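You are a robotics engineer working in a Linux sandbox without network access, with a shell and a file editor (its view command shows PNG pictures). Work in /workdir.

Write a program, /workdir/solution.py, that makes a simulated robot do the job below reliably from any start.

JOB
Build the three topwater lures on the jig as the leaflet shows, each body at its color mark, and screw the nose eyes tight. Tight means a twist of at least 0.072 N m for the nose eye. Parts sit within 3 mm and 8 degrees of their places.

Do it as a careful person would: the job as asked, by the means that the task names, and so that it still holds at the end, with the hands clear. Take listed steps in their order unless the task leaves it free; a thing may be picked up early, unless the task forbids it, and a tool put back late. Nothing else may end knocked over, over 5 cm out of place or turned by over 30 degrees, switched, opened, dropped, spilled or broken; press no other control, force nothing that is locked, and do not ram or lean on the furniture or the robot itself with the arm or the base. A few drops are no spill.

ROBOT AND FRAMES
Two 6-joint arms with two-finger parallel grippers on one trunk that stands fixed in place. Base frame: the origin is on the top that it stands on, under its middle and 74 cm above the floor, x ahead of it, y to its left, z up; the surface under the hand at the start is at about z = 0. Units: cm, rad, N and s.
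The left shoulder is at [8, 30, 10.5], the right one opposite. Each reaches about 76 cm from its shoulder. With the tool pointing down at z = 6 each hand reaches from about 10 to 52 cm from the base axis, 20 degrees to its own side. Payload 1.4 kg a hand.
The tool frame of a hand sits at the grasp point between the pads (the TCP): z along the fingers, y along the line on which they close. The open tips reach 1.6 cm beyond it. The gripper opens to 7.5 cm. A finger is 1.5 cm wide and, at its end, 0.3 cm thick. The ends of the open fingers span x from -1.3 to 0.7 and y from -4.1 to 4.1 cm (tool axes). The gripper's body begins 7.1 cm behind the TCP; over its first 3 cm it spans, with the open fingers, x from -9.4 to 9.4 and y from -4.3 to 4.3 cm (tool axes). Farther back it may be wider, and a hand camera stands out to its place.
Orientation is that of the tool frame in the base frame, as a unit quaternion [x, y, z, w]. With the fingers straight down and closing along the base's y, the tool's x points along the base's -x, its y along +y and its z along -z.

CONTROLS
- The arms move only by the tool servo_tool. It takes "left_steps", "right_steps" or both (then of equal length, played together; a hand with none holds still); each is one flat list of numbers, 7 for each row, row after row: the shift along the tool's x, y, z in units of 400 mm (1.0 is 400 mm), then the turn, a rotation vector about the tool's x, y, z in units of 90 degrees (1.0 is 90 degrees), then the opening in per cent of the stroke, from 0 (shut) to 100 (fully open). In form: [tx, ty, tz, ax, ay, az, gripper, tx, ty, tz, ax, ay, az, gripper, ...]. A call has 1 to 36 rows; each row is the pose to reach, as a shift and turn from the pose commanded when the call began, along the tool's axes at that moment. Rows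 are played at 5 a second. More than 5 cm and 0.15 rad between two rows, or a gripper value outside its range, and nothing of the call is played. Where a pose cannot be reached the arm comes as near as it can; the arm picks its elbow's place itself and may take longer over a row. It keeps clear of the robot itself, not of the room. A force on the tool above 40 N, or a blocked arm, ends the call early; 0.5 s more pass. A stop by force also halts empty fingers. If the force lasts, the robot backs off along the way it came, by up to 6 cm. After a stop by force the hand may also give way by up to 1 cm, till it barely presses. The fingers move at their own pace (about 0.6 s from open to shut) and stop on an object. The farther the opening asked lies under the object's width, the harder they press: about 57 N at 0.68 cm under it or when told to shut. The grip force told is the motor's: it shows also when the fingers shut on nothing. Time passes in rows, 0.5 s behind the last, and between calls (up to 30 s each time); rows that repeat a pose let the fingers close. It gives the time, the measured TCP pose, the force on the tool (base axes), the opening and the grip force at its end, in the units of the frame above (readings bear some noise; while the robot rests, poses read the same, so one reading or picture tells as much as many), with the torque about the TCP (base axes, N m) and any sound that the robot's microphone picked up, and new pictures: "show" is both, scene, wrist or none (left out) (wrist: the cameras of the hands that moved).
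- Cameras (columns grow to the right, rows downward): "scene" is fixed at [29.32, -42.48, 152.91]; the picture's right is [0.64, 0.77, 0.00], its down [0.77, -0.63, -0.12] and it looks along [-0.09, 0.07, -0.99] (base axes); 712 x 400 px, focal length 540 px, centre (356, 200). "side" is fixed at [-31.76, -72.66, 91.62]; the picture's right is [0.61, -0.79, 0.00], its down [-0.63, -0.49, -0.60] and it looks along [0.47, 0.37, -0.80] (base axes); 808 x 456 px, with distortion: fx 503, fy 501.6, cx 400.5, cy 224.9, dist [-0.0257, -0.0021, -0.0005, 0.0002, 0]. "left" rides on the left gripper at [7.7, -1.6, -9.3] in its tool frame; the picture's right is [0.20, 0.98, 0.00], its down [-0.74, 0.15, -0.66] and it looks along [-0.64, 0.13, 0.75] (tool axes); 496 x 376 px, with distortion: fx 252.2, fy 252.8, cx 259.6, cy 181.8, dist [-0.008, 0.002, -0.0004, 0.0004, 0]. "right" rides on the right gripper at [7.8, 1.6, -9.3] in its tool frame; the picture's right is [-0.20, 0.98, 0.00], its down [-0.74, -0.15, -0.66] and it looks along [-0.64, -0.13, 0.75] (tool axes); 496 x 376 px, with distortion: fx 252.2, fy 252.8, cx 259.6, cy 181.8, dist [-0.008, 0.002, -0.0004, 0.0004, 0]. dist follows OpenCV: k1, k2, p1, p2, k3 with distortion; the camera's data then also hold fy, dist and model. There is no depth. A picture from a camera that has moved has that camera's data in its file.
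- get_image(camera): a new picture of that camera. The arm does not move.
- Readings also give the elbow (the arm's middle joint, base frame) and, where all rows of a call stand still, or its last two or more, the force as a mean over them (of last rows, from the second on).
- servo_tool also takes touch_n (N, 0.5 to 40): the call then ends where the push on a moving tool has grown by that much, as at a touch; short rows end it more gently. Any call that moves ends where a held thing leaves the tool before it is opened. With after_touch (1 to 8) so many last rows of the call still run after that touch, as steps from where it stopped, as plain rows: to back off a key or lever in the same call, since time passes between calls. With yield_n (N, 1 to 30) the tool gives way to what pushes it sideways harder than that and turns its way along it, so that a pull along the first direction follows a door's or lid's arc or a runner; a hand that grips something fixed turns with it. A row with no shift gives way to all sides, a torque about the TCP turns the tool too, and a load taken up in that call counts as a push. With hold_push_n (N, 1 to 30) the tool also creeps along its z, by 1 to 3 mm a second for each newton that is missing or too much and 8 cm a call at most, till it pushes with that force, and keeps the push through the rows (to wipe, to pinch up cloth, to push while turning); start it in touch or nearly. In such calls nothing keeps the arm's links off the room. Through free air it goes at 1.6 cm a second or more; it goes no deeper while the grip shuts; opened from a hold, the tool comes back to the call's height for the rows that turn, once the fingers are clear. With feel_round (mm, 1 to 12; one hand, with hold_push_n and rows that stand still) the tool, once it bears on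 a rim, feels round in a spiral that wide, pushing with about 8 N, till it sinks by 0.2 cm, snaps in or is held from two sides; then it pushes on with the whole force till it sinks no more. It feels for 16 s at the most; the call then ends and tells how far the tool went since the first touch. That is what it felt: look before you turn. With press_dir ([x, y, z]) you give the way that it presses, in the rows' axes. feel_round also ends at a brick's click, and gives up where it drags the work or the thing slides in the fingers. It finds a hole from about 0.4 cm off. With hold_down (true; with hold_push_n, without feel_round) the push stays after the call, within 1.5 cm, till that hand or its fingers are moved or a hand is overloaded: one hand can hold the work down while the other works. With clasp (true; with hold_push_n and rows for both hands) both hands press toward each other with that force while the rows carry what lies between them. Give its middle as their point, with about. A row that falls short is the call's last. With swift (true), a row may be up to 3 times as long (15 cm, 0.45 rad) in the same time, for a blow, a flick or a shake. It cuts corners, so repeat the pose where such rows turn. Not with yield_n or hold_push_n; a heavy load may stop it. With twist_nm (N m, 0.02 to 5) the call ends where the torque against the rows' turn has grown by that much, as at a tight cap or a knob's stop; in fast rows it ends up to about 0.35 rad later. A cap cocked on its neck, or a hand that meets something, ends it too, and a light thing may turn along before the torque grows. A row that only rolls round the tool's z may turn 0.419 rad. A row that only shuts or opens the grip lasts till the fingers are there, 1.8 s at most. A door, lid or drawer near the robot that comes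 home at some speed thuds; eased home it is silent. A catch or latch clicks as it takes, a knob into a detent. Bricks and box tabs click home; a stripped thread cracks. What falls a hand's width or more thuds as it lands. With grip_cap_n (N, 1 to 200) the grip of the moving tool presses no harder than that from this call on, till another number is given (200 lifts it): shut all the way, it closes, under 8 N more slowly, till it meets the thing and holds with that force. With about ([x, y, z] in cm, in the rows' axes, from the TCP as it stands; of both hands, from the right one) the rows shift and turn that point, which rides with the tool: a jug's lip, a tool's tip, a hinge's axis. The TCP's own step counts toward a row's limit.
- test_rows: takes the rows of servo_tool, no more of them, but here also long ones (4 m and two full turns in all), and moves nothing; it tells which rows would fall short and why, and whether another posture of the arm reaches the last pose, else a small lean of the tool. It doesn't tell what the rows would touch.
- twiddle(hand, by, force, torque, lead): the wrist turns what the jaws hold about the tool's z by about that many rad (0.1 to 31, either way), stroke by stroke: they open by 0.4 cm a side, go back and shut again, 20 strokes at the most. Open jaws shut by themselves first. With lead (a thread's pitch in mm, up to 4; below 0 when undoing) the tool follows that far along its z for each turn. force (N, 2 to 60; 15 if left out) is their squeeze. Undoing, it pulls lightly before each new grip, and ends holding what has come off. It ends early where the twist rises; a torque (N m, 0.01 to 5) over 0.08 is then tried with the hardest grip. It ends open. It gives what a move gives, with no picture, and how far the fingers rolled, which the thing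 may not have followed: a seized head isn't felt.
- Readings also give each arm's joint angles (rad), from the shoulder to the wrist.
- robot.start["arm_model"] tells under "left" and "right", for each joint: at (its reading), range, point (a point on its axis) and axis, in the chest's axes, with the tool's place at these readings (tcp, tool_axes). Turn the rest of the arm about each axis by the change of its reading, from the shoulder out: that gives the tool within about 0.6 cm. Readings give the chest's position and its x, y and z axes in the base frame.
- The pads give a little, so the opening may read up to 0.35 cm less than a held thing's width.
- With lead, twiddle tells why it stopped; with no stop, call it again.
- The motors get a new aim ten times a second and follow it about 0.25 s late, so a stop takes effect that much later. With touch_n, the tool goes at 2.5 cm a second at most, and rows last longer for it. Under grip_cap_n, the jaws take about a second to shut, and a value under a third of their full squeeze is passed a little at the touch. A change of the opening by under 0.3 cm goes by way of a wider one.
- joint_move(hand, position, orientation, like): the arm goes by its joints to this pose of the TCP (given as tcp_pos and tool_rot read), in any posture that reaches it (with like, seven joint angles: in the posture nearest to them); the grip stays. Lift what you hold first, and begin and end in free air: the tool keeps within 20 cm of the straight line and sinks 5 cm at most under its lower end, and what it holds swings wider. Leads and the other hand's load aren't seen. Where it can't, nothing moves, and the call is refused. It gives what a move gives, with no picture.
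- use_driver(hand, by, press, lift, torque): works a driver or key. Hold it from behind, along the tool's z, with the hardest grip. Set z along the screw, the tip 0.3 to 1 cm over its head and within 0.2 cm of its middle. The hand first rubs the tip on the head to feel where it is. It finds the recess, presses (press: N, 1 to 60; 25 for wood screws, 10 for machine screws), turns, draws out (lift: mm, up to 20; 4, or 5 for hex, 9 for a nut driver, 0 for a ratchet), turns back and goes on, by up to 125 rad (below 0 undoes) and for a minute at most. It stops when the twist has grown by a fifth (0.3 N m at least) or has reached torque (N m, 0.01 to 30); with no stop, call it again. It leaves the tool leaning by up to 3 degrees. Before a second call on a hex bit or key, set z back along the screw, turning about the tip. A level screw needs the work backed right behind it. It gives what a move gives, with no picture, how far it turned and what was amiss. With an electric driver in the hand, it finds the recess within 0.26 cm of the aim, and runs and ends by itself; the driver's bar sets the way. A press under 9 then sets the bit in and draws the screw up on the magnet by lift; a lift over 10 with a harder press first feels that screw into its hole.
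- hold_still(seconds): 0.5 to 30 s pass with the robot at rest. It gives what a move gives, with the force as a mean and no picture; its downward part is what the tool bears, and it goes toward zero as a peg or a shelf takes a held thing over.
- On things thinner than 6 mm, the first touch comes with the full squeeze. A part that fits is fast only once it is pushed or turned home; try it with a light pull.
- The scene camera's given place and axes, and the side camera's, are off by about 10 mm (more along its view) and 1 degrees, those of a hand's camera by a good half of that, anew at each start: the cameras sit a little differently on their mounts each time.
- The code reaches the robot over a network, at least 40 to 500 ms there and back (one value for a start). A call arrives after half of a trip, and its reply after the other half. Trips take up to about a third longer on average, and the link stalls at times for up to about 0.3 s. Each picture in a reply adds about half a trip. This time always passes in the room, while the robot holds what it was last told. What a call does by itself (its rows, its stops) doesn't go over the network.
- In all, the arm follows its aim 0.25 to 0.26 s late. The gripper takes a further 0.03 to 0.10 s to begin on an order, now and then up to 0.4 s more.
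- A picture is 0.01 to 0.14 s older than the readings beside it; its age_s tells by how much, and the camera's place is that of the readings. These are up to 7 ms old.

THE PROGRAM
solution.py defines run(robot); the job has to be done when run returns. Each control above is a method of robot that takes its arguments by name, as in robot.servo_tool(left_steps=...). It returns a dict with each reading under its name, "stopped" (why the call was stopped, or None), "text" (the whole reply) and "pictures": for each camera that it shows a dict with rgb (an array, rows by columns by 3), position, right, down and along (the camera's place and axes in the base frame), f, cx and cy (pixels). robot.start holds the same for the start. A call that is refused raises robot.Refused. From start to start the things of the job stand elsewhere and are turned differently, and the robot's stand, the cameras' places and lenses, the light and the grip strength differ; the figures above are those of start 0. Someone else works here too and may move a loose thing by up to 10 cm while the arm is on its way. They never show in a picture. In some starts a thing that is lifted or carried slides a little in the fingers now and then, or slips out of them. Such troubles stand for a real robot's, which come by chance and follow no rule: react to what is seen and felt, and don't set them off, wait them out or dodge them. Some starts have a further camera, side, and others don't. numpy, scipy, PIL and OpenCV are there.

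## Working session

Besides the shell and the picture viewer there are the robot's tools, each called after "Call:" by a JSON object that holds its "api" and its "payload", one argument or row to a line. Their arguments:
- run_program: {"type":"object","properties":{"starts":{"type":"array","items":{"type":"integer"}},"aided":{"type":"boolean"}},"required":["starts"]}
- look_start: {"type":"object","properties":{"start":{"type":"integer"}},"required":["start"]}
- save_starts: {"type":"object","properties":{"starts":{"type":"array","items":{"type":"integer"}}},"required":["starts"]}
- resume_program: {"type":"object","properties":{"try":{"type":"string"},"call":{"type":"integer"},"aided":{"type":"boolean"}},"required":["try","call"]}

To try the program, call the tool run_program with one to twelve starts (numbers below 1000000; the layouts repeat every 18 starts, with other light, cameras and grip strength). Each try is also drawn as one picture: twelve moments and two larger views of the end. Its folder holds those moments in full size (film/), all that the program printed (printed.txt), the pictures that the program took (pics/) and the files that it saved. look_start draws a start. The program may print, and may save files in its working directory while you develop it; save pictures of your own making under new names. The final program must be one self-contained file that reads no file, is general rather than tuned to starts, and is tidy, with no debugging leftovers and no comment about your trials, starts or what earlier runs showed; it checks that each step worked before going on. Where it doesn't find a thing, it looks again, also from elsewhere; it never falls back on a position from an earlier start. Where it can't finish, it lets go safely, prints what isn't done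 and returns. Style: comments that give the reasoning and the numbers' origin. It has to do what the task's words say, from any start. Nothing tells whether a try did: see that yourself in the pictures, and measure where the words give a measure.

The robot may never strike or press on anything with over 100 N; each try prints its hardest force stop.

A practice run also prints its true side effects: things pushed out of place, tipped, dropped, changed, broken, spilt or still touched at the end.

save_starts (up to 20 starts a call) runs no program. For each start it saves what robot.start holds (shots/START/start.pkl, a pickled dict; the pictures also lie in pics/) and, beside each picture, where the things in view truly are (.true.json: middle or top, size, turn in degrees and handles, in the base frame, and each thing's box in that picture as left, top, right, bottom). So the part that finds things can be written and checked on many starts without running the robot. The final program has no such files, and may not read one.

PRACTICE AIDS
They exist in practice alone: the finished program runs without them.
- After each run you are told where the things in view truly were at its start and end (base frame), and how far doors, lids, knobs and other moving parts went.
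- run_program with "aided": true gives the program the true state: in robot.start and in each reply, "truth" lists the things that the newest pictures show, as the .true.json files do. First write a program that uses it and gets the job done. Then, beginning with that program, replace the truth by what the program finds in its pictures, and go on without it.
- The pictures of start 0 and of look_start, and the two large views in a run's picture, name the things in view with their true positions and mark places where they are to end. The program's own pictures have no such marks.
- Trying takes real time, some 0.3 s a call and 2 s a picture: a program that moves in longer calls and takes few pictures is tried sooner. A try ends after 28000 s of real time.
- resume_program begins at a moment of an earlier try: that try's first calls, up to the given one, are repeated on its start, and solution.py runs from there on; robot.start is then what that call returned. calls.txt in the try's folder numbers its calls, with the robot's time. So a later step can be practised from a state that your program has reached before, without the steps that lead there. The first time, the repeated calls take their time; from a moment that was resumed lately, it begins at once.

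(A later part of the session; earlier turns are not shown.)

```bash
cd /workdir; cat src/10_geom.py src/20_models.py
```

```text
import cv2
import numpy as np
from numpy.linalg import inv, norm
from scipy.ndimage import gaussian_filter1d
from scipy.spatial import ConvexHull
from scipy.spatial.transform import Rotation

# ---------------------------------------------------------------- geometry (cm, rad; poses are 4x4)

UP = np.array([0.0, 0.0, 1.0])


def unit(v):
    v = np.asarray(v, float)
    return v / norm(v)


def rotm(v):
    """Rotation matrix of a rotation vector."""
    return cv2.Rodrigues(np.array(v, float))[0]


def rotv(R):
    """Rotation vector of a rotation matrix."""
    return Rotation.from_matrix(R[:3, :3]).as_rotvec()


def pose(R=np.eye(3), p=(0, 0, 0)):
    T = np.eye(4)
    T[:3, :3], T[:3, 3] = R, p
    return T


def shift(x=0.0, y=0.0, z=0.0):
    return pose(p=(x, y, z))


def spin(angle):
    return pose(rotm([0, 0, angle]))


def motion(d):
    """Pose of a six-vector: shift, then rotation vector."""
    return pose(rotm(d[3:]), d[:3])


def six(T):
    return np.r_[T[:3, 3], rotv(T)]


def apply(T, points):
    return np.asarray(points, float) @ T[:3, :3].T + T[:3, 3]


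def heading(T):
    return np.arctan2(T[1, 0], T[0, 0])


def wrap(angle, period=2 * np.pi):
    return (angle + period / 2) % period - period / 2


def between(A, B, t):
    return pose(A[:3, :3] @ rotm(t * rotv(A[:3, :3].T @ B[:3, :3])), (1 - t) * A[:3, 3] + t * B[:3, 3])


def pointing_down(p, yaw, pitch):
    """Tool at p with its camera behind it, facing along yaw, the fingers pitched forward."""
    return pose(rotm([0, 0, yaw]) @ rotm([0, -pitch, 0]) @ np.diag([-1.0, 1.0, -1.0]), p)


def slopes(f, n, step=1e-5):
    """Value and Jacobian of f at the zero vector of length n."""
    f0 = f(np.zeros(n))
    return f0, np.array([(f(e * step) - f0) / step for e in np.eye(n)]).T


# ---------------------------------------------------------------- the things and the hand
# Sizes were measured in calibrated pictures. They describe shapes only: where the jig and the two
# boards stand is found anew in every run.

# Direction in RGB in which a material differs from what usually lies beside it.
TINT = dict(wood=unit([1, 0.2, -1.2]), orange=unit([1, -0.8, -0.7]), green=unit([-1, 2, -1]),
            white=unit([-0.3, 0, 1]), light=unit([1, 1, 1]), black=unit([-1, -1, -1]), red=unit([1, -2, 0]),
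            yellow=unit([0.5, 0.8, -2]), brass=unit([0.5, 0, -2]))


class Shape:
    """A convex turned shape: radii at heights above its foot."""

    def __init__(self, radii, heights):
        self.profile = np.c_[radii, heights].astype(float)
        self.height = self.profile[-1, 1]
        turn = np.arange(12) * np.pi / 6
        self.planes = planes([[r * np.cos(a), r * np.sin(a), z] for r, z in self.profile for a in turn])

    def radius(self, z):
        return np.interp(z, self.profile[:, 1], self.profile[:, 0])

    def outline(self, eye, n):
        """2n edge samples (point, direction, outward) of the silhouette as seen from eye."""
        pr = np.r_[[[0, self.profile[0, 1]]], self.profile, [[0, self.height]]]
        dr, dz = np.diff(pr, axis=0).T
        # Each conical band turns away from the eye at this angle from the direction to the eye.
        lean = dz * pr[:-1, 0] + dr * (eye[2] - pr[:-1, 1])
        edge = np.arccos(np.clip(lean / np.maximum(dz * np.hypot(*eye[:2]), 1e-9), -1, 1))
        ring = np.repeat(np.arange(1, len(edge)), 2)
        angle = np.repeat(edge, 2)[1:-1]
        rz = pr[ring]
        length = np.hypot(norm(np.diff(rz, axis=0), axis=1) * (np.sin(angle[1:]) > 1e-6), np.diff(angle) * rz[1:, 0])
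        run = np.r_[0, np.cumsum(length)]
        at = (np.arange(n) + 0.5) / n * run[-1]
        k = np.searchsorted(run, at) - 1
        halves = []
        for side in (1, -1):
            ends = []
            for f in ((at - run[k]) / length[k] + e for e in (0, 1e-4)):
                r, z = (rz[k] + f[:, None] * (rz[k + 1] - rz[k])).T
                a = np.arctan2(eye[1], eye[0]) + side * (angle[k] + f * (angle[k + 1] - angle[k]))
                ends.append(np.c_[r * np.cos(a), r * np.sin(a), z])
            along = ends[1] - ends[0]
            halves.append(np.stack([ends[0], along / norm(along, axis=1)[:, None],
                                    ends[0] - UP * pr[1:-1, 1].mean()], 1))
        return np.concatenate(halves)


def planes(points):
    return np.unique(ConvexHull(points).equations.round(6), axis=0)


LONG_BODY = Shape([0.50, 0.87, 1.13, 1.26, 1.34], np.linspace(0, 4.8, 5))
SHORT_BODY = Shape([0.58, 0.81, 1.04, 1.21, 1.335], np.linspace(0, 3.8, 5))
HEAD = Shape([1.32, 1.21, 1.035, 0.79, 0.53], np.linspace(0, 3.0, 5))
BEAD = Shape([0.37, 0.58, 0.66, 0.58, 0.37], np.linspace(0, 1.1, 5))
HUB = Shape([0.55, 0.55], [0, 1.0])
BARREL = Shape([0.62, 0.62, 0.35], [0, 0.9, 1.3])
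COLLAR = Shape([0.72, 0.72, 0.42], [0, 0.84, 1.42])
PEDESTAL = Shape([0.43, 0.43], [0, 0.8])
SHAFT_LENGTH = 12.0     # foot of the collar to the tip
TAIL = 1.4              # the tail eye reaches this far below the collar
ROD = 0.15              # radius of the shaft's rod
BLADE = 2.3             # reach of a propeller's blades
EYE_HEIGHT = 2.6

# Half length, half width and height of the jig and of the two boards.
BLOCKS = dict(jig=(12.5, 3.2, 2.2), tall=(10.0, 9.5, 1.9), small=(10.0, 9.5, 1.9))
SLOTS = dict(white=(-8.5, 0.6), orange=(0.0, 0.6), green=(8.5, 0.6))


class Part:
    """A part stands on a block (host) or is in the hand; place is the pose of its foot in that frame."""

    def __init__(self, kind, shape, tint, host, x, y, z):
        self.kind, self.shape, self.tint, self.host = kind, shape, tint, host
        self.place = shift(x, y, z)
        self.height = dict(shaft=SHAFT_LENGTH, eye=EYE_HEIGHT).get(kind, shape.height)


def stock():
    """All parts as they are laid out on the boards."""
    row = (-6.5, 0.0, 6.5)
    parts = [Part("shaft", COLLAR, "brass", "tall", x, 6.5, 1.9) for x in row]
    parts += [Part("body", shape, tint, "tall", x, 0, 1.9)
              for x, shape, tint in zip(row, (LONG_BODY, LONG_BODY, SHORT_BODY), ("green", "white", "orange"))]
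    parts += [Part("head", HEAD, tint, "tall", x, -6.5, 1.9) for x, tint in zip(row, ("black", "yellow", "red"))]
    parts += [Part("propeller", HUB, None, "small", x, y, 2.7) for x in (0.2, 7.0) for y in (0.5, 6.8)]
    parts += [Part("bead", BEAD, "red", "small", x, -6.5, 2.7) for x in row]
    parts += [Part("eye", BARREL, "brass", "small", -6.8, y, 2.7) for y in (-1.8, 2.5, 6.8)]
    return parts


PEDESTALS = [part.place for part in stock() if part.host == "small"]

# The hand camera's nominal pose in the tool frame, from the data of its pictures.
CAMERA = pose(Rotation.from_matrix(np.array([[-0.2026, 0.9793, -0.001], [-0.739, -0.153, -0.656],
                                             [-0.6427, -0.1324, 0.7546]]).T).as_matrix(), [7.75, 1.6, -9.34])


def segment(a, b, n, outward, span=(0.08, 0.92)):
    """n edge samples (point, direction, outward) of a straight edge."""
    a, b = np.array(a, float), np.array(b, float)
    t = np.linspace(*span, n)[:, None]
    return np.stack([a + t * (b - a), np.tile(b - a, (n, 1)), np.tile(outward, (n, 1))], 1)


def finger_edges(width, camera_y):
    """Outline of both fingers in the tool frame; corners are given from the pad's plane outward."""
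    tip, tip_out, tip_far = [0.53, 0, 1.522], [0.576, 0.269, 1.586], [-0.683, -0.037, 1.421]
    knee, root_out = [0.585, 0.754, -1.186], [0.59, 2.468, -5.299]
    root_far, root_near = [-5.304, 0.236, -3.756], [0.749, 0.251, -5.902]
    both = []
    for side in (-1, 1):
        e = [segment(tip_out, knee, 10, [0, 1, 0], (0.12, 0.88)), segment(knee, root_out, 16, [0, 1, 0], (0.08, 0.8)),
             segment(tip, tip_out, 3, [0, 0, 1], (0.35, 0.65))]
        if side < 0 or width / 2 > camera_y + 0.3:      # the camera looks onto this finger's pad
            e += [segment(tip, tip_far, 3, [0, -1, 0], (0.3, 0.7)),
                  segment(tip_far, root_far, 22, [0, -1, 0], (0.05, 0.85))]
        elif width / 2 < camera_y - 0.3:
            e.append(segment(tip, root_near, 20, [0, -1, 0], (0.05, 0.8)))
        e = np.concatenate(e)
        e[:, 0, 1] += width / 2
        e[:, :, 1] *= side
        both.append(e)
    return np.concatenate(both)


_KNEE = [[0.6, 0.76, -1.2], [0.6, 0.05, -1.2], [-3, 0.1, -1.2], [-3, 0.76, -1.2]]
FINGER = [planes([[0.6, 0, 1.6], [0.6, 0.28, 1.6], [-0.7, 0, 1.5], [-0.7, 0.28, 1.5]] + _KNEE),
          planes(_KNEE + [[0.6, 2.5, -5.3], [0.75, 0.2, -5.9], [-5.4, 0.2, -3.8], [-5.4, 2.5, -5.3],
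                          [0.75, 3.2, -7.1], [0.75, 0.2, -7.1], [-7, 0.2, -7.1], [-7, 3.2, -7.1]])]
RAIL = planes([[x, y, z] for x in (-8, 0.7) for y in (-7, 7) for z in (-12, -6.6)])
BODY = planes([[x, y, z] for x in (-9.4, 9.4) for y in (-4.3, 4.3) for z in (-16, -7.1)])


def finger_hulls(width):
    hulls = []
    for side in (-1, 1):
        for hull in FINGER:
            hull = hull.copy()
            hull[:, 3] -= hull[:, 1] * width / 2
            hull[:, 1] *= side
            hulls.append(hull)
    return hulls


def hidden(eye, points, hull, margin):
    """Which points lie behind or in a convex hull, grown by margin, as seen from eye."""
    start = hull[:, :3] @ eye + hull[:, 3] - margin
    rate = (points - eye) @ hull[:, :3].T
    t = -start / np.where(np.abs(rate) < 1e-9, 1e-9, rate)
    return np.where(rate < 0, t, 0).max(1) < np.where(rate >= 0, t, 1).min(1).clip(None, 1)


def rectangle(x, y, hx, hy, z, nx, ny, span):
    return np.concatenate([segment([x - hx, y + s * hy, z], [x + hx, y + s * hy, z], nx, [0, s, 0], span)
                           for s in (-1, 1)] +
                          [segment([x + s * hx, y - hy, z], [x + s * hx, y + hy, z], ny, [s, 0, 0], span)
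                           for s in (-1, 1)])


def turned(edges, T):
    return np.stack([apply(T, edges[:, 0]), edges[:, 1] @ T[:3, :3].T, edges[:, 2] @ T[:3, :3].T], 1)


def block_edges(name, eye, parts):
    """Edge samples and their tints of a block with its parts, less what the parts hide, in its frame."""
    half = BLOCKS[name]
    groups = []
    for axis in (0, 1):
        for side in (-1, 1):
            out, along = np.eye(3)[axis] * side, np.eye(3)[1 - axis] * half[1 - axis]
            near = eye @ out > half[axis]
            # The jig's foot is lost in its own shadow, so only its far rims count.
            if not (near and name == "jig"):
                middle = out * half[axis] + UP * (0 if near else half[2])
                groups.append((segment(middle - along, middle + along, 24, out, (0.03, 0.97)),
                               "black" if name == "jig" else "wood", None))
    solids = [(p.shape, p.place, p.tint) for p in parts or () if p.host == name]
    if name == "jig":
        for colour, (x, y) in SLOTS.items():
            mark = rectangle(x, -2.0, 1.8, 0.8, half[2], 10, 6, (0.15, 0.85))
            groups.append((mark, "light" if colour == "white" else colour, None))
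            groups.append((rectangle(x, y, 0.75, 0.2, half[2], 4, 0, (0.25, 0.75)), "black", None))
    if name == "small" and parts:
        solids += [(PEDESTAL, T @ shift(z=-0.8), "black") for T in PEDESTALS]
    for i, (shape, T, tint) in enumerate(solids):
        if tint:
            groups.append((turned(shape.outline(apply(inv(T), eye), 18 if shape.height > 2 else 8), T), tint, i))
    edges = np.concatenate([g[0] for g in groups])
    tints = np.concatenate([np.tile(TINT[g[1]], (len(g[0]), 1)) for g in groups])
    owner = np.concatenate([[g[2]] * len(g[0]) for g in groups])
    seen = np.ones(len(edges), bool)
    for i, (shape, T, _) in enumerate(solids):
        back = inv(T)
        seen &= ~hidden(apply(back, eye), apply(back, edges[:, 0]), shape.planes, 0.05) | (owner == i)
    return edges[seen], tints[seen]
```

```bash
cd /workdir; cat src/30_vision.py src/40_arm.py
```

```text
# ---------------------------------------------------------------- pictures

class Picture:
    """One picture with its lens; points are in the camera's frame."""

    def __init__(self, data):
        self.rgb = data["rgb"].astype(np.float32)
        self.gradients = {}
        self.focal = np.array([data["f"], data.get("fy", data["f"])])
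        self.centre = np.array([data["cx"], data["cy"]])
        self.dist = np.array(data.get("dist", np.zeros(5)))
        axes = np.array([data["right"], data["down"], data["along"]]).T
        self.told = pose(Rotation.from_matrix(axes).as_matrix(), data["position"])

    def project(self, points):
        z = np.maximum(points[..., 2], 0.5)
        x, y, k = points[..., 0] / z, points[..., 1] / z, self.dist
        r = np.minimum(x * x + y * y, 4)
        g = 1 + k[0] * r + k[1] * r * r
        return self.centre + self.focal * np.stack([x * g + 2 * k[2] * x * y + k[3] * (r + 2 * x * x),
                                                    y * g + 2 * k[3] * x * y + k[2] * (r + 2 * y * y)], -1)

    def inside(self, uv, margin=3):
        return ((uv > margin) & (uv < np.array(self.rgb.shape[1::-1]) - 1 - margin)).all(-1)

    def sample(self, uv, image=None):
        uv = uv.astype(np.float32)
        return cv2.remap(self.rgb if image is None else image, uv[..., 0], uv[..., 1], cv2.INTER_LINEAR,
                         borderMode=cv2.BORDER_REPLICATE)

    def normals(self, edges):
        """Pixels and outward pixel normals of edge samples."""
        uv = self.project(edges[:, 0])
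        along = self.project(edges[:, 0] + 1e-3 * edges[:, 1]) - uv
        n = along[:, ::-1] * [-1, 1] / (norm(along, axis=1)[:, None] + 1e-12)
        return uv, n * np.sign(((self.project(edges[:, 0] + 1e-3 * edges[:, 2]) - uv) * n).sum(1))[:, None]

    def scan(self, uv, n, tints, reach):
        """Offset along n, within reach pixels, at which the tint drops most, and the size of that drop."""
        t = np.arange(-reach - 3, reach + 3.01, 0.5)
        line = uv[:, None] + t[None, :, None] * n[:, None]
        profile = sum(self.sample(line + o * (n[:, ::-1] * [1, -1])[:, None]) for o in (-1, 0, 1)) / 3
        drop = np.einsum("ntc,nc->nt", -2 * gaussian_filter1d(profile, 1.4, axis=1, order=1)[:, 5:-5], tints)
        t = t[5:-5]
        peak = (drop[:, 1:-1] > drop[:, :-2]) & (drop[:, 1:-1] >= drop[:, 2:])
        i = np.argmax(np.where(peak, drop[:, 1:-1] * np.exp(-0.5 * (t[1:-1] / reach) ** 2), -1), 1) + 1
        k = np.arange(len(uv))
        a, b, c = drop[k, i - 1], drop[k, i], drop[k, i + 1]
        return t[i] + 0.25 * (a - c) / np.minimum(a - 2 * b + c, -1e-6), np.where(peak[k, i - 1], b, 0)

    def support(self, uv, n, tints, blur):
        """How well the picture bears out the edges, for each of many trial placings uv[trial, sample]."""
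        if blur not in self.gradients:
            soft = cv2.GaussianBlur(self.rgb, (0, 0), blur)
            self.gradients[blur] = [cv2.Sobel(soft, -1, *d) / 8 for d in ((1, 0), (0, 1))]
        gx, gy = (self.sample(uv, g) for g in self.gradients[blur])
        drop = -((gx * tints).sum(-1) * n[..., 0] + (gy * tints).sum(-1) * n[..., 1])
        return (np.clip(drop, 0, 12 / blur) * self.inside(uv)).sum(-1)


EDGE_NOISE = 0.5    # px; single edges fit to about 0.15 px, but the errors of neighbours are alike


def fit_edges(picture, model, placing, prior, reaches, start=None):
    """Fits a model's edges to the picture.

    placing(d) is the pose of the model in the camera's frame for unknowns d, whose prior mean is zero
    and covariance prior. model(T) gives the edges and tints in view at pose T. Returns d, the picture's
    information about d, and the numbers of edges that fit and that should be in view.
    """
    d = np.zeros(len(prior)) if start is None else start.copy()
    firm = inv(prior)
    for reach in reaches:
        T = placing(d)
        edges, tints = model(T)
        if len(edges) < 4:
            return d, firm * 0, 0, len(edges)
        uv, n = picture.normals(turned(edges, T))
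        offset, strength = picture.scan(uv, n, tints, reach)
        found = strength > 4        # grey levels a pixel: about twice the grain
        points, n, goal = edges[found, 0], n[found], (uv + offset[:, None] * n)[found]
        for _ in range(3):
            miss, J = slopes(lambda e: ((picture.project(apply(placing(d + e), points)) - goal) * n).sum(1), len(d))
            weight = 1 / (1 + (miss / (0.2 * reach)) ** 2) / EDGE_NOISE ** 2
            information = J.T @ (J * weight[:, None])
            d = d - np.linalg.solve(information + firm, J.T @ (weight * miss) + firm @ d)
    return d, information, int((np.abs(miss) < 0.8).sum()), len(edges)


# ---------------------------------------------------------------- the arm

class Chain:
    """Kinematics of the right arm as its motors read it."""

    def __init__(self, start):
        model, chest = start["arm_model"]["right"], np.array(start["chest position"])
        moving = [0, 1, 3, 4, 5, 6]     # the third entry is a joint without travel
        self.rest = np.array(model["at"])[moving]
        self.limits = np.array(model["range"])[moving]
        self.points = np.array(model["point"])[moving] + chest
        self.axes = np.array([unit(a) for a in np.array(model["axis"])[moving]])
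        self.tool = pose(Rotation.from_matrix(np.array(model["tool_axes"]).T).as_matrix(), model["tcp"] + chest)

    def forward(self, q):
        """Tool pose and Jacobian."""
        R, t = np.eye(3), np.zeros(3)
        points, axes = np.empty((6, 3)), np.empty((6, 3))
        for i in range(6):
            points[i], axes[i] = R @ self.points[i] + t, R @ self.axes[i]
            R = R @ rotm(self.axes[i] * (q[i] - self.rest[i]))
            t = points[i] - R @ self.points[i]
        T = pose(R, t) @ self.tool
        return T, np.vstack([np.cross(axes, T[:3, 3] - points).T, axes.T])

    def polar(self, p):
        """Distance and bearing of a point from the first joint."""
        x, y = p[:2] - self.points[0, :2]
        return np.hypot(x, y), np.arctan2(y, x)

    def inverse(self, T, q=None):
        """Joint angles for a pose, or None."""
        if q is None:
            q = np.r_[self.polar(T[:3, 3])[1], 0.3, 1.5, 1.2, np.pi / 2, 0]
            q[5] = self.axes[5, 2] * wrap(heading(T) + np.pi - q[0])
        scale = np.r_[1, 1, 1, 20, 20, 20]      # 1 rad counts as 20 cm
        for _ in range(40):
            now, J = self.forward(q)
            miss = np.r_[T[:3, 3] - now[:3, 3], rotv(T @ inv(now))] * scale
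            if np.abs(miss).max() < 1e-3:
                return q
            J = J * scale[:, None]
            step = np.linalg.solve(J.T @ J + 0.01 * np.eye(6), J.T @ miss)
            q = q + step * min(1, 0.4 / np.abs(step).max())
        return None

    def room(self, q):
        """How far the joints are from their limits."""
        return -1.0 if q is None else np.minimum(q - self.limits[:, 0], self.limits[:, 1] - q).min()


class Survey:
    """Kalman filter over what the motors do not tell and over the places of the three blocks.

    The true tool pose is modelled as: stand * chain(angles + offsets + sag) * tool * rest, where rest
    takes up what the other terms miss near the present posture.
    """
    OFFSET, SAG, TOOL, STAND, REST = slice(0, 6), slice(6, 12), slice(12, 18), slice(18, 21), slice(21, 27)
    BLOCK = dict(jig=slice(27, 30), tall=slice(30, 33), small=slice(33, 36))
    REST_SPREAD = np.r_[[0.06] * 3, [0.004] * 3]

    def __init__(self, chain):
        self.chain = chain
        self.x = np.zeros(36)
        self.x[self.STAND] = -0.45, 0, -0.02    # the stand bows under the arm's weight
        self.cov = np.diag(np.r_[1e-4, 0.025, 0.025, 0.025, 0.025, 0.06, [0.02] * 6, [0.2] * 3, [0.015] * 3,
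                                 0.4, 0.012, 0.012, self.REST_SPREAD, [1] * 9] ** 2)
        self.last = np.eye(4)

    def tool(self, q, x=None):
        x = self.x if x is None else x
        lever = self.chain.forward(q)[1][2] / 40    # of a weight at the tool, in units of 40 cm
        bent = self.chain.forward(q + x[self.OFFSET] + x[self.SAG] * lever)[0]
        return motion(np.r_[0, 0, x[self.STAND], 0]) @ bent @ motion(x[self.TOOL]) @ motion(x[self.REST])

    def angles(self, T, q=None):
        """Motor angles at which the tool truly is at T, or None."""
        q = self.chain.inverse(T, q)
        for _ in range(3):
            if q is not None:
                q = self.chain.inverse(self.chain.forward(q)[0] @ inv(self.tool(q)) @ T, q)
        return q

    def block(self, name, x=None):
        bx, by, yaw = (self.x if x is None else x)[self.BLOCK[name]]
        return shift(bx, by) @ spin(yaw)

    def reset(self, name, place, spread):
        k = self.BLOCK[name]
        self.x[k] = place
        self.cov[k, :] = self.cov[:, k] = 0
        self.cov[k, k] = np.diag(np.square(spread))

    def moved_to(self, q):
        """What was learnt about the last posture fades over some 15 cm or 0.75 rad."""
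        here = self.chain.forward(q)[0]
        way = six(inv(self.last) @ here)
        keep = np.exp(-(0.3 + norm(way[:3]) + 20 * norm(way[3:])) / 15)
        self.last, k = here, self.REST
        self.x[k] *= keep
        self.cov[k, :] *= keep
        self.cov[:, k] *= keep
        self.cov[k, k] += np.diag(self.REST_SPREAD ** 2 * (1 - keep ** 2))

    def expect(self, name, q):
        """Pose of a block in the tool frame, with the Jacobian of a small motion ahead of that pose."""
        def seen(e):
            return inv(self.tool(q, self.x + e)) @ self.block(name, self.x + e)
        T = seen(0)
        return T, slopes(lambda e: six(seen(e) @ inv(T)), len(self.x))[1]

    def learn(self, J, d, information):
        """Takes in a fit that moved the expected pose by d under the prior J cov J'."""
        prior = J @ self.cov @ J.T
        gain = self.cov @ J.T @ inv(prior)
        self.x += gain @ d
        self.cov -= gain @ (prior - inv(inv(prior) + information)) @ gain.T
        self.cov = (self.cov + self.cov.T) / 2


class Stuck(Exception):
    """A step did not work out."""


class Arm:
    """The right arm, moved in motor angles, with its camera."""
    # Friction: a joint rests up to this far from its aim (rad, from the readings of slow moves).
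    PLAY = np.array([0.006, 0.018, 0.02, 0.014, 0.013, 0.012])
    LAG = np.array([0.0035, 0.008, 0.0095, 0.0085, 0.0075, 0.0065])

    def __init__(self, robot):
        self.robot = robot
        DEV['arm'] = self  # DEV
        self.chain = Chain(robot.start)
        self.survey = Survey(self.chain)
        self.mount = CAMERA
        self.q = self.chain.rest
        self.note(robot.start)
        self.aim, self.opening, self.lost = self.q, 7.5, True

    def note(self, reply):
        self.reply = reply
        self.picture = None
        read = pose(Rotation.from_quat(reply["right_tool_rot"]).as_matrix(), reply["right_tcp_pos"])
        if "right" in reply.get("pictures", {}):
            self.picture = Picture(reply["pictures"]["right"])
            read = self.picture.told @ inv(CAMERA)      # the same reading with one more digit
        self.q = self.chain.inverse(read, self.q)
        self.width = reply["right_width"]

    @property
    def pose(self):
        return self.survey.tool(self.q)

    def rows(self, aims, openings):
        back = inv(self.chain.forward(self.aim)[0])
        scale = np.r_[[40] * 3, [np.pi / 2] * 3]
        return [float(v) for q, opening in zip(aims, openings)
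                for v in np.r_[six(back @ self.chain.forward(q)[0]) / scale, np.clip(opening / 0.075, 0, 100)]]

    def play(self, aims, opening=None, look=False, **options):
        """Plays a list of aims, five a second."""
        self.opening = self.opening if opening is None else opening
        for k in range(0, len(aims), 36):
            batch = aims[k:k + 36]
            show = "wrist" if look and k + 36 >= len(aims) else "none"
            reply = self.robot.servo_tool(right_steps=self.rows(batch, [self.opening] * len(batch)), show=show, **options)
            self.note(reply)
            self.aim = batch[-1]
            if reply["stopped"] or "out of reach" in reply["text"]:
                self.aim, self.lost = self.q, True
                raise Stuck(reply["stopped"] or "the arm fell short")

    def line(self, q, T, step=3.0):
        """Motor angles along a straight line of the tool from posture q to the true pose T."""
        end = self.survey.angles(T, q)
        if self.chain.room(end) < 0:
            raise Stuck("a pose is out of reach")
        A, B = self.chain.forward(q)[0], self.chain.forward(end)[0]
        way = six(inv(A) @ B)
        n = int(np.ceil(max(norm(way[:3]) / step, norm(way[3:]) / min(0.12, step / 20), 0.5)))
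        path = [q]
        for i in range(1, n + 1):
            path.append(self.chain.inverse(between(A, B, i / n), path[-1]))
            if self.chain.room(path[-1]) < 0:
                raise Stuck("a way is out of reach")
        return path[1:]

    def go(self, *poses, step=3.0, settle=False, **options):
        path = [self.aim]
        for T in poses:
            path += self.line(path[-1], T, step)
        end = path[-1]
        if settle:      # a dying wobble leaves each joint in the middle of its play
            path += [end + f * self.PLAY for f in (1, -1, 0.7, -0.7, 0.4, -0.4)]
        self.play(path[1:] + [end], **options)

    def jump(self, T):
        """Goes by the joints, which also tells the robot an absolute aim."""
        q = self.survey.angles(T, self.q)
        told = self.chain.forward(q)[0]
        self.note(self.robot.joint_move(hand="right", position=told[:3, 3].tolist(),
                                        orientation=Rotation.from_matrix(told[:3, :3]).as_quat().tolist()))
        self.aim, self.lost = q, False

    def creep(self, T, step=0.4, **options):
        """A short move that allows for the friction: each joint's aim leads it by its lag."""
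        goal = self.survey.angles(T, self.q)
        miss, lead = goal - self.q, self.aim - self.q
        pulling = lead * np.sign(miss) > 0.6 * self.LAG
        lead = np.where(pulling, np.clip(lead, -2 * self.LAG, 2 * self.LAG), np.sign(miss) * self.LAG)
        lead = np.where(np.abs(miss) < 0.0012, 0.7 * np.clip(self.aim - self.q, -self.LAG, self.LAG), lead)
        n = int(np.ceil(norm(T[:3, 3] - self.pose[:3, 3]) / step + 0.01))
        self.play([self.q + lead + miss * i / n for i in range(1, n + 1)], **options)

    def trace(self, poses, **options):
        """Follows a list of close poses, one a row, each joint's aim leading it by its lag."""
        q, lead, aims = None, np.clip(self.aim - self.q, -self.LAG, self.LAG), []
        for T in poses:
            new = self.survey.angles(T, self.q)
            if q is not None:
                lead = np.where(np.abs(new - q) > 0.0008, np.sign(new - q) * self.LAG, lead)
            q = new
            aims.append(q + lead)
        self.play(aims, **options)

    def fine(self, T, point=(0, 0, 0), tolerance=0.04, tries=6, **options):
        for _ in range(tries):
            if norm(apply(T, point) - apply(self.pose, point)) < tolerance:
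                break
            self.creep(T, **options)
        LOG('fine', _, apply(self.pose, point) - apply(T, point), rotv(self.pose @ inv(T)))  # DEV

    def look(self):
        self.picture = Picture(self.robot.get_image(camera="right")["pictures"]["right"])
        self.q = self.chain.inverse(self.picture.told @ inv(CAMERA), self.q)

    def grip(self, opening, **options):
        self.play([self.aim] * 2, opening, **options)
```

```bash
cd /workdir; cat src/35_scene.py src/50_sight.py src/60_plan.py
```

```text
def find_from_above(picture, name, parts, allowed):
    """Rough place (x, y, yaw) of a block in the fixed camera's picture, among the places allowed(x, y, yaw).

    The bare block is slid over a top view of the table; its best matches are then tried with the parts
    on them, which tell the two boards, and the sides of a board, apart.
    """
    step, pad = 0.5, 30
    x, y = np.meshgrid(np.arange(-25, 85, step), np.arange(-105, 45, step), indexing="ij")
    uv = picture.project(apply(inv(picture.told), np.stack([x, y, 0 * x + BLOCKS[name][2]], -1)))
    gx, gy = np.gradient(cv2.GaussianBlur(picture.sample(uv), (0, 0), 1.0), axis=(0, 1))
    x, y = x[pad:-pad, pad:-pad], y[pad:-pad, pad:-pad]
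    edges, tints = block_edges(name, 150 * UP, None)
    yaws = np.radians(np.arange(0, 360, 4))
    score = np.zeros((len(yaws),) + x.shape, np.float32)
    for layer, yaw in zip(score, yaws):
        drops = {}
        for (point, _, out), tint in zip(turned(edges, spin(yaw)), tints):
            key = (*out, *tint)
            if key not in drops:
                drops[key] = np.clip(-(gx * out[0] + gy * out[1]) @ tint, 0, 12)
            i, j = np.round(point[:2] / step).astype(int) + pad
            layer += drops[key][i:i + x.shape[0], j:j + x.shape[1]]
        layer *= allowed(x, y, yaw)
    best = (0, None)
    nudges = np.stack(np.meshgrid(*[np.linspace(-1.2, 1.2, 9)] * 2, [0]), -1).reshape(-1, 1, 3)
    for _ in range(10):
        k, i, j = np.unravel_index(score.argmax(), score.shape)
        if score[k, i, j] <= 0:
            break
        score[np.abs(wrap(yaws - yaws[k])) < 0.5, max(i - 10, 0):i + 10, max(j - 10, 0):j + 10] = 0
        for yaw in yaws[k] + np.radians([-3, -1.5, 0, 1.5, 3]):
            T = shift(x[i, j], y[i, j]) @ spin(yaw)
            edges, tints = block_edges(name, apply(inv(T), picture.told[:3, 3]), parts)
            n = picture.normals(turned(edges, inv(picture.told) @ T))[1]
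            uv = picture.project(apply(inv(picture.told), apply(T, edges[:, 0]) + nudges))
            support = picture.support(uv, n, tints, 1.0) / len(edges)
            if support.max() > best[0]:
                best = (support.max(), np.r_[T[:2, 3] + nudges[support.argmax(), 0, :2], yaw])
    LOG("above", name, best)  # DEV
    return best[1]


# ---------------------------------------------------------------- seeing with the hand camera

class Sight:
    """Finds the blocks and the held part in the hand camera's pictures."""

    def __init__(self, arm, parts):
        self.arm, self.parts, self.survey = arm, parts, arm.survey

    def calibrate(self):
        """Finds how the camera truly sits on the hand from the outline of the fingers."""
        arm, picture = self.arm, self.arm.picture
        edges = finger_edges(arm.width, CAMERA[1, 3])
        tints = np.tile(TINT["black"], (len(edges), 1))
        seen = turned(edges, inv(CAMERA))
        r = np.arange(-1.5, 1.51, 0.1)
        trials = np.stack(np.meshgrid(r, r, r[::2]), -1).reshape(-1, 3)
        score = picture.support(picture.project(seen[None, :, 0] - trials[:, None]), picture.normals(seen)[1], tints, 2)
        d, _, good, _ = fit_edges(picture, lambda T: (edges, tints), lambda d: inv(CAMERA @ motion(d)),
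                                  np.diag(np.r_[[0.5] * 3, [0.008] * 3] ** 2), (6, 4, 3, 2, 2),
                                  np.r_[trials[score.argmax()], 0, 0, 0])
        arm.mount = CAMERA @ motion(d)
        return good / len(edges)

    def in_view(self, points, skip=None):
        """Which points of the tool frame the camera sees past the fingers and the held part."""
        arm = self.arm
        eye, local = arm.mount[:3, 3], apply(inv(arm.mount), points)
        seen = (local[:, 2] > 2) & arm.picture.inside(arm.picture.project(local))
        for hull in finger_hulls(arm.width) + [RAIL]:
            seen &= ~hidden(eye, points, hull, 0.1)
        for part in self.parts:
            if part.host == "hand" and part is not skip:
                back = inv(part.place)
                seen &= ~hidden(apply(back, eye), apply(back, points), part.shape.planes, 0.15)
        return seen

    def block(self, name):
        """Fits a block in the newest picture and updates the survey. Tells whether it was found."""
        arm, picture = self.arm, self.arm.picture
        self.survey.moved_to(arm.q)
        expected, J = self.survey.expect(name, arm.q)
        prior = J @ self.survey.cov @ J.T
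        to_camera = inv(arm.mount)

        def placing(d):
            return to_camera @ motion(d) @ expected

        def model(T):
            edges, tints = block_edges(name, inv(T)[:3, 3], self.parts)
            seen = self.in_view(apply(arm.mount @ T, edges[:, 0]))
            return edges[seen], tints[seen]

        edges, tints = model(placing(np.zeros(6)))
        if len(edges) < 20:
            return False
        # The three directions of the prior that move the picture most are searched on a grid.
        root = np.linalg.cholesky(prior)
        flow = slopes(lambda e: picture.project(apply(placing(root @ e), edges[:, 0])).ravel(), 6)[1]
        _, pixels, ways = np.linalg.svd(flow / np.sqrt(len(edges)), full_matrices=False)
        start = np.zeros(6)
        if pixels[0] > 2.5:
            grid = [np.linspace(-3, 3, 2 * int(min(14, 3 * p / 3.5)) + 1) * (p > 1.2) for p in pixels[:3]]
            trials = np.stack(np.meshgrid(*grid), -1).reshape(-1, 3) @ ways[:3] @ root.T
            points = apply(expected, edges[:, 0])
            moved = np.einsum("kij,nj->kni", Rotation.from_rotvec(trials[:, 3:]).as_matrix(), points) + trials[:, None, :3]
            n = picture.normals(turned(edges, placing(start)))[1]
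            start = trials[picture.support(picture.project(apply(to_camera, moved)), n, tints, 2.5).argmax()]
        reaches = (12, 9, 6, 4, 3, 2) if pixels[0] > 2.5 else (7, 4, 3, 2)
        d, information, good, count = fit_edges(picture, model, placing, prior, reaches, start)
        surprise = d @ inv(prior) @ d
        LOG(f"block {name} {good}/{count} px {pixels[0]:.1f} surprise {surprise:.1f} d {d.round(3)}")  # DEV
        DRAW(picture, placing(d), model, name)  # DEV
        if good < max(20, 0.65 * count) or surprise > 60:
            return False
        self.survey.learn(J, d, information)
        return True


# ---------------------------------------------------------------- where the hand may go

deg = np.radians


class Planner:
    """Keeps the hand clear of the parts and of the robot, and chooses grasps."""

    def __init__(self, arm, parts):
        self.arm, self.parts, self.survey, self.chain = arm, parts, arm.survey, arm.chain

    def world(self, part):
        return self.survey.block(part.host) @ part.place

    @staticmethod
    def balls(part):
        """Balls (centre, radius) that fill a part, in its frame."""
        z = np.arange(-TAIL if part.kind == "shaft" else 0, part.height + 0.01, 0.5)
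        radius = np.where(z <= part.shape.height, part.shape.radius(z), 0.75 if part.kind == "eye" else ROD)
        out = [[0, 0, h, r] for h, r in zip(z, radius)]
        if part.kind == "propeller":
            out += [[x, 0, 0.5, 0.5] for x in (-1.9, -1.1, 1.1, 1.9)]
        return np.array(out, float)

    def obstacles(self, skip=()):
        out = [[[0, 0, z, 5.5 if z < 7 else 3] for z in range(0, 50, 3)]]       # the mast
        for part in self.parts:
            if part.host in BLOCKS and part not in skip:
                balls = self.balls(part)
                out.append(np.c_[apply(self.world(part), balls[:, :3]), balls[:, 3]])
        return np.concatenate(out)

    def clearance(self, T, width, obstacles):
        """Gaps from the obstacles to the fingers and to the gripper's body, at least."""
        local = apply(inv(T), obstacles[:, :3])
        gaps = [((local @ hull[:, :3].T + hull[:, 3]).max(1) - obstacles[:, 3]).min()
                for hull in finger_hulls(width) + [BODY]]
        return min(gaps[:4]), gaps[4]

    def reachable(self, T):
        """Room in rad to the joints' limits; below zero also where the camera would meet the shoulder."""
        q = self.survey.angles(T)
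        room = self.chain.room(q)
        if room > 0:
            # test_rows refuses poses with the camera within about 6.5 cm of the shoulder.
            shoulder = apply(shift(*self.chain.points[0]) @ spin(q[0] - self.chain.rest[0]),
                             self.chain.points[1] - self.chain.points[0])
            room = min(room, (norm(apply(T, CAMERA[:3, 3]) - shoulder) - 7.6) / 10)
        return room

    def margin(self, T, width, obstacles):
        """How comfortable a pose is: 1 is enough, below 0 it is out of reach or touches something."""
        fingers, body = self.clearance(T, width, obstacles)
        gaps = min(fingers / 0.8, body / 1.0)
        return gaps if gaps < 0 else min(gaps, self.reachable(T) / 0.05)

    def at(self, r, bearing, z, yaw):
        """The least pitched pose at this place that is well in reach; only a pitched hand gets high or far."""
        p = np.r_[self.chain.points[0, :2] + r * np.array([np.cos(bearing), np.sin(bearing)]), z]
        for pitch in deg([0, 5, 10, 14, 18, 22, 26, 30, 35]):
            if self.reachable(pointing_down(p, yaw, pitch)) > 0.05:
                return pointing_down(p, yaw, pitch)
        return None

    def way_up(self, T, height):
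        """Poses that lead from T straight up and then in to where the hand can swing round at that height."""
        way = []
        for z in np.arange(height, T[2, 3] + 0.5, -1.0):
            if self.reachable(shift(z=z - T[2, 3]) @ T) > 0.03:
                way.append(shift(z=z - T[2, 3]) @ T)
                break
        r, bearing = self.chain.polar(T[:3, 3])
        yaw = bearing + np.clip(wrap(heading(T) + np.pi - bearing), -0.5, 0.5)
        for radius in np.arange(max(r, 17), 16, -3):
            above = self.at(radius, bearing, height, yaw)
            if above is not None:
                way.append(above)
                break
        # Tall things such as the leaflet stand beyond the work, so the hand swings within 28 cm.
        return way + ([self.at(28, bearing, height, yaw)] if r > 30 else [])

    def travel(self, T, **options):
        """Goes to T over all the parts; both ends must be free above."""
        arm = self.arm
        hang = max([1.6] + [norm(apply(p.place, self.balls(p)[0, :3])) for p in self.parts if p.host == "hand"])
        tops = [self.world(p)[2, 3] + p.height for p in self.parts if p.host in BLOCKS]
        height = max(tops) + hang + 1.5
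        up, down = self.way_up(arm.pose, height), self.way_up(T, height)
        qa, qb = self.survey.angles(up[-1]), self.survey.angles(down[-1])
        n = int(np.abs(qb - qa).max() / 0.3) + 1
        arm.go(*up, *[self.survey.tool(qa + (qb - qa) * i / n) for i in range(1, n)], *down[::-1], T, **options)

    def grasp(self, part, goal, style):
        """Chooses how to take a part so that it can also be put on at goal, the pose of its foot.

        Returns the tool's pose in the part's frame and the turn about the part's axis at the goal.
        """
        here, obstacles = self.world(part), self.obstacles(skip=[part])
        best = (-9, None, None)

        def yaws(T, turns):
            return [a for a in turns if abs(wrap(heading(T) + a - self.chain.polar(T[:3, 3])[1])) < 1.75]

        def rate(T, grip, lifts):
            tools = [shift(z=z) @ T @ grip for z in lifts]
            aside = abs(wrap(heading(tools[0]) + np.pi - self.chain.polar(T[:3, 3])[1]))
            return min(1, *(self.margin(tool, style.opening, obstacles) for tool in tools)) - 0.1 * aside

        circle = deg(np.arange(0, 360, 10))
        for pitch in deg(style.pitches):
            grips = {a: pointing_down(UP * style.height, a, pitch) for a in circle}
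            taking = {a: rate(here, grips[a], (0, style.lift)) for a in yaws(here, circle)
                      if style.sides is None or np.abs(wrap(a - deg(style.sides), np.pi)).min() < 0.01}
            if max(taking.values(), default=-1) < 0:
                continue
            putting = {b: rate(goal, grips[b], style.travel) for b in yaws(goal, circle)}
            for a, first in taking.items():
                for b, second in putting.items():
                    if part.kind == "shaft" and abs(wrap(b - a, np.pi)) > 0.01:     # the tail eye must meet the slot
                        continue
                    score = min(first, second) + 0.2 * max(first, second) - 0.5 * pitch
                    if score > best[0]:
                        best = (score, grips[a], b - a)
            if best[0] > 0.8:
                break
        LOG("grasp", part.kind, part.tint, round(best[0], 2), best[1] is not None and np.degrees([np.arccos(-best[1][2, 2]), wrap(heading(here @ best[1]) + np.pi), wrap(heading(goal @ best[1]) + best[2] + np.pi)]).round())  # DEV
        if best[0] < -0.1:
            raise Stuck(f"no way to take the {part.kind}")
        return best[1:]
```

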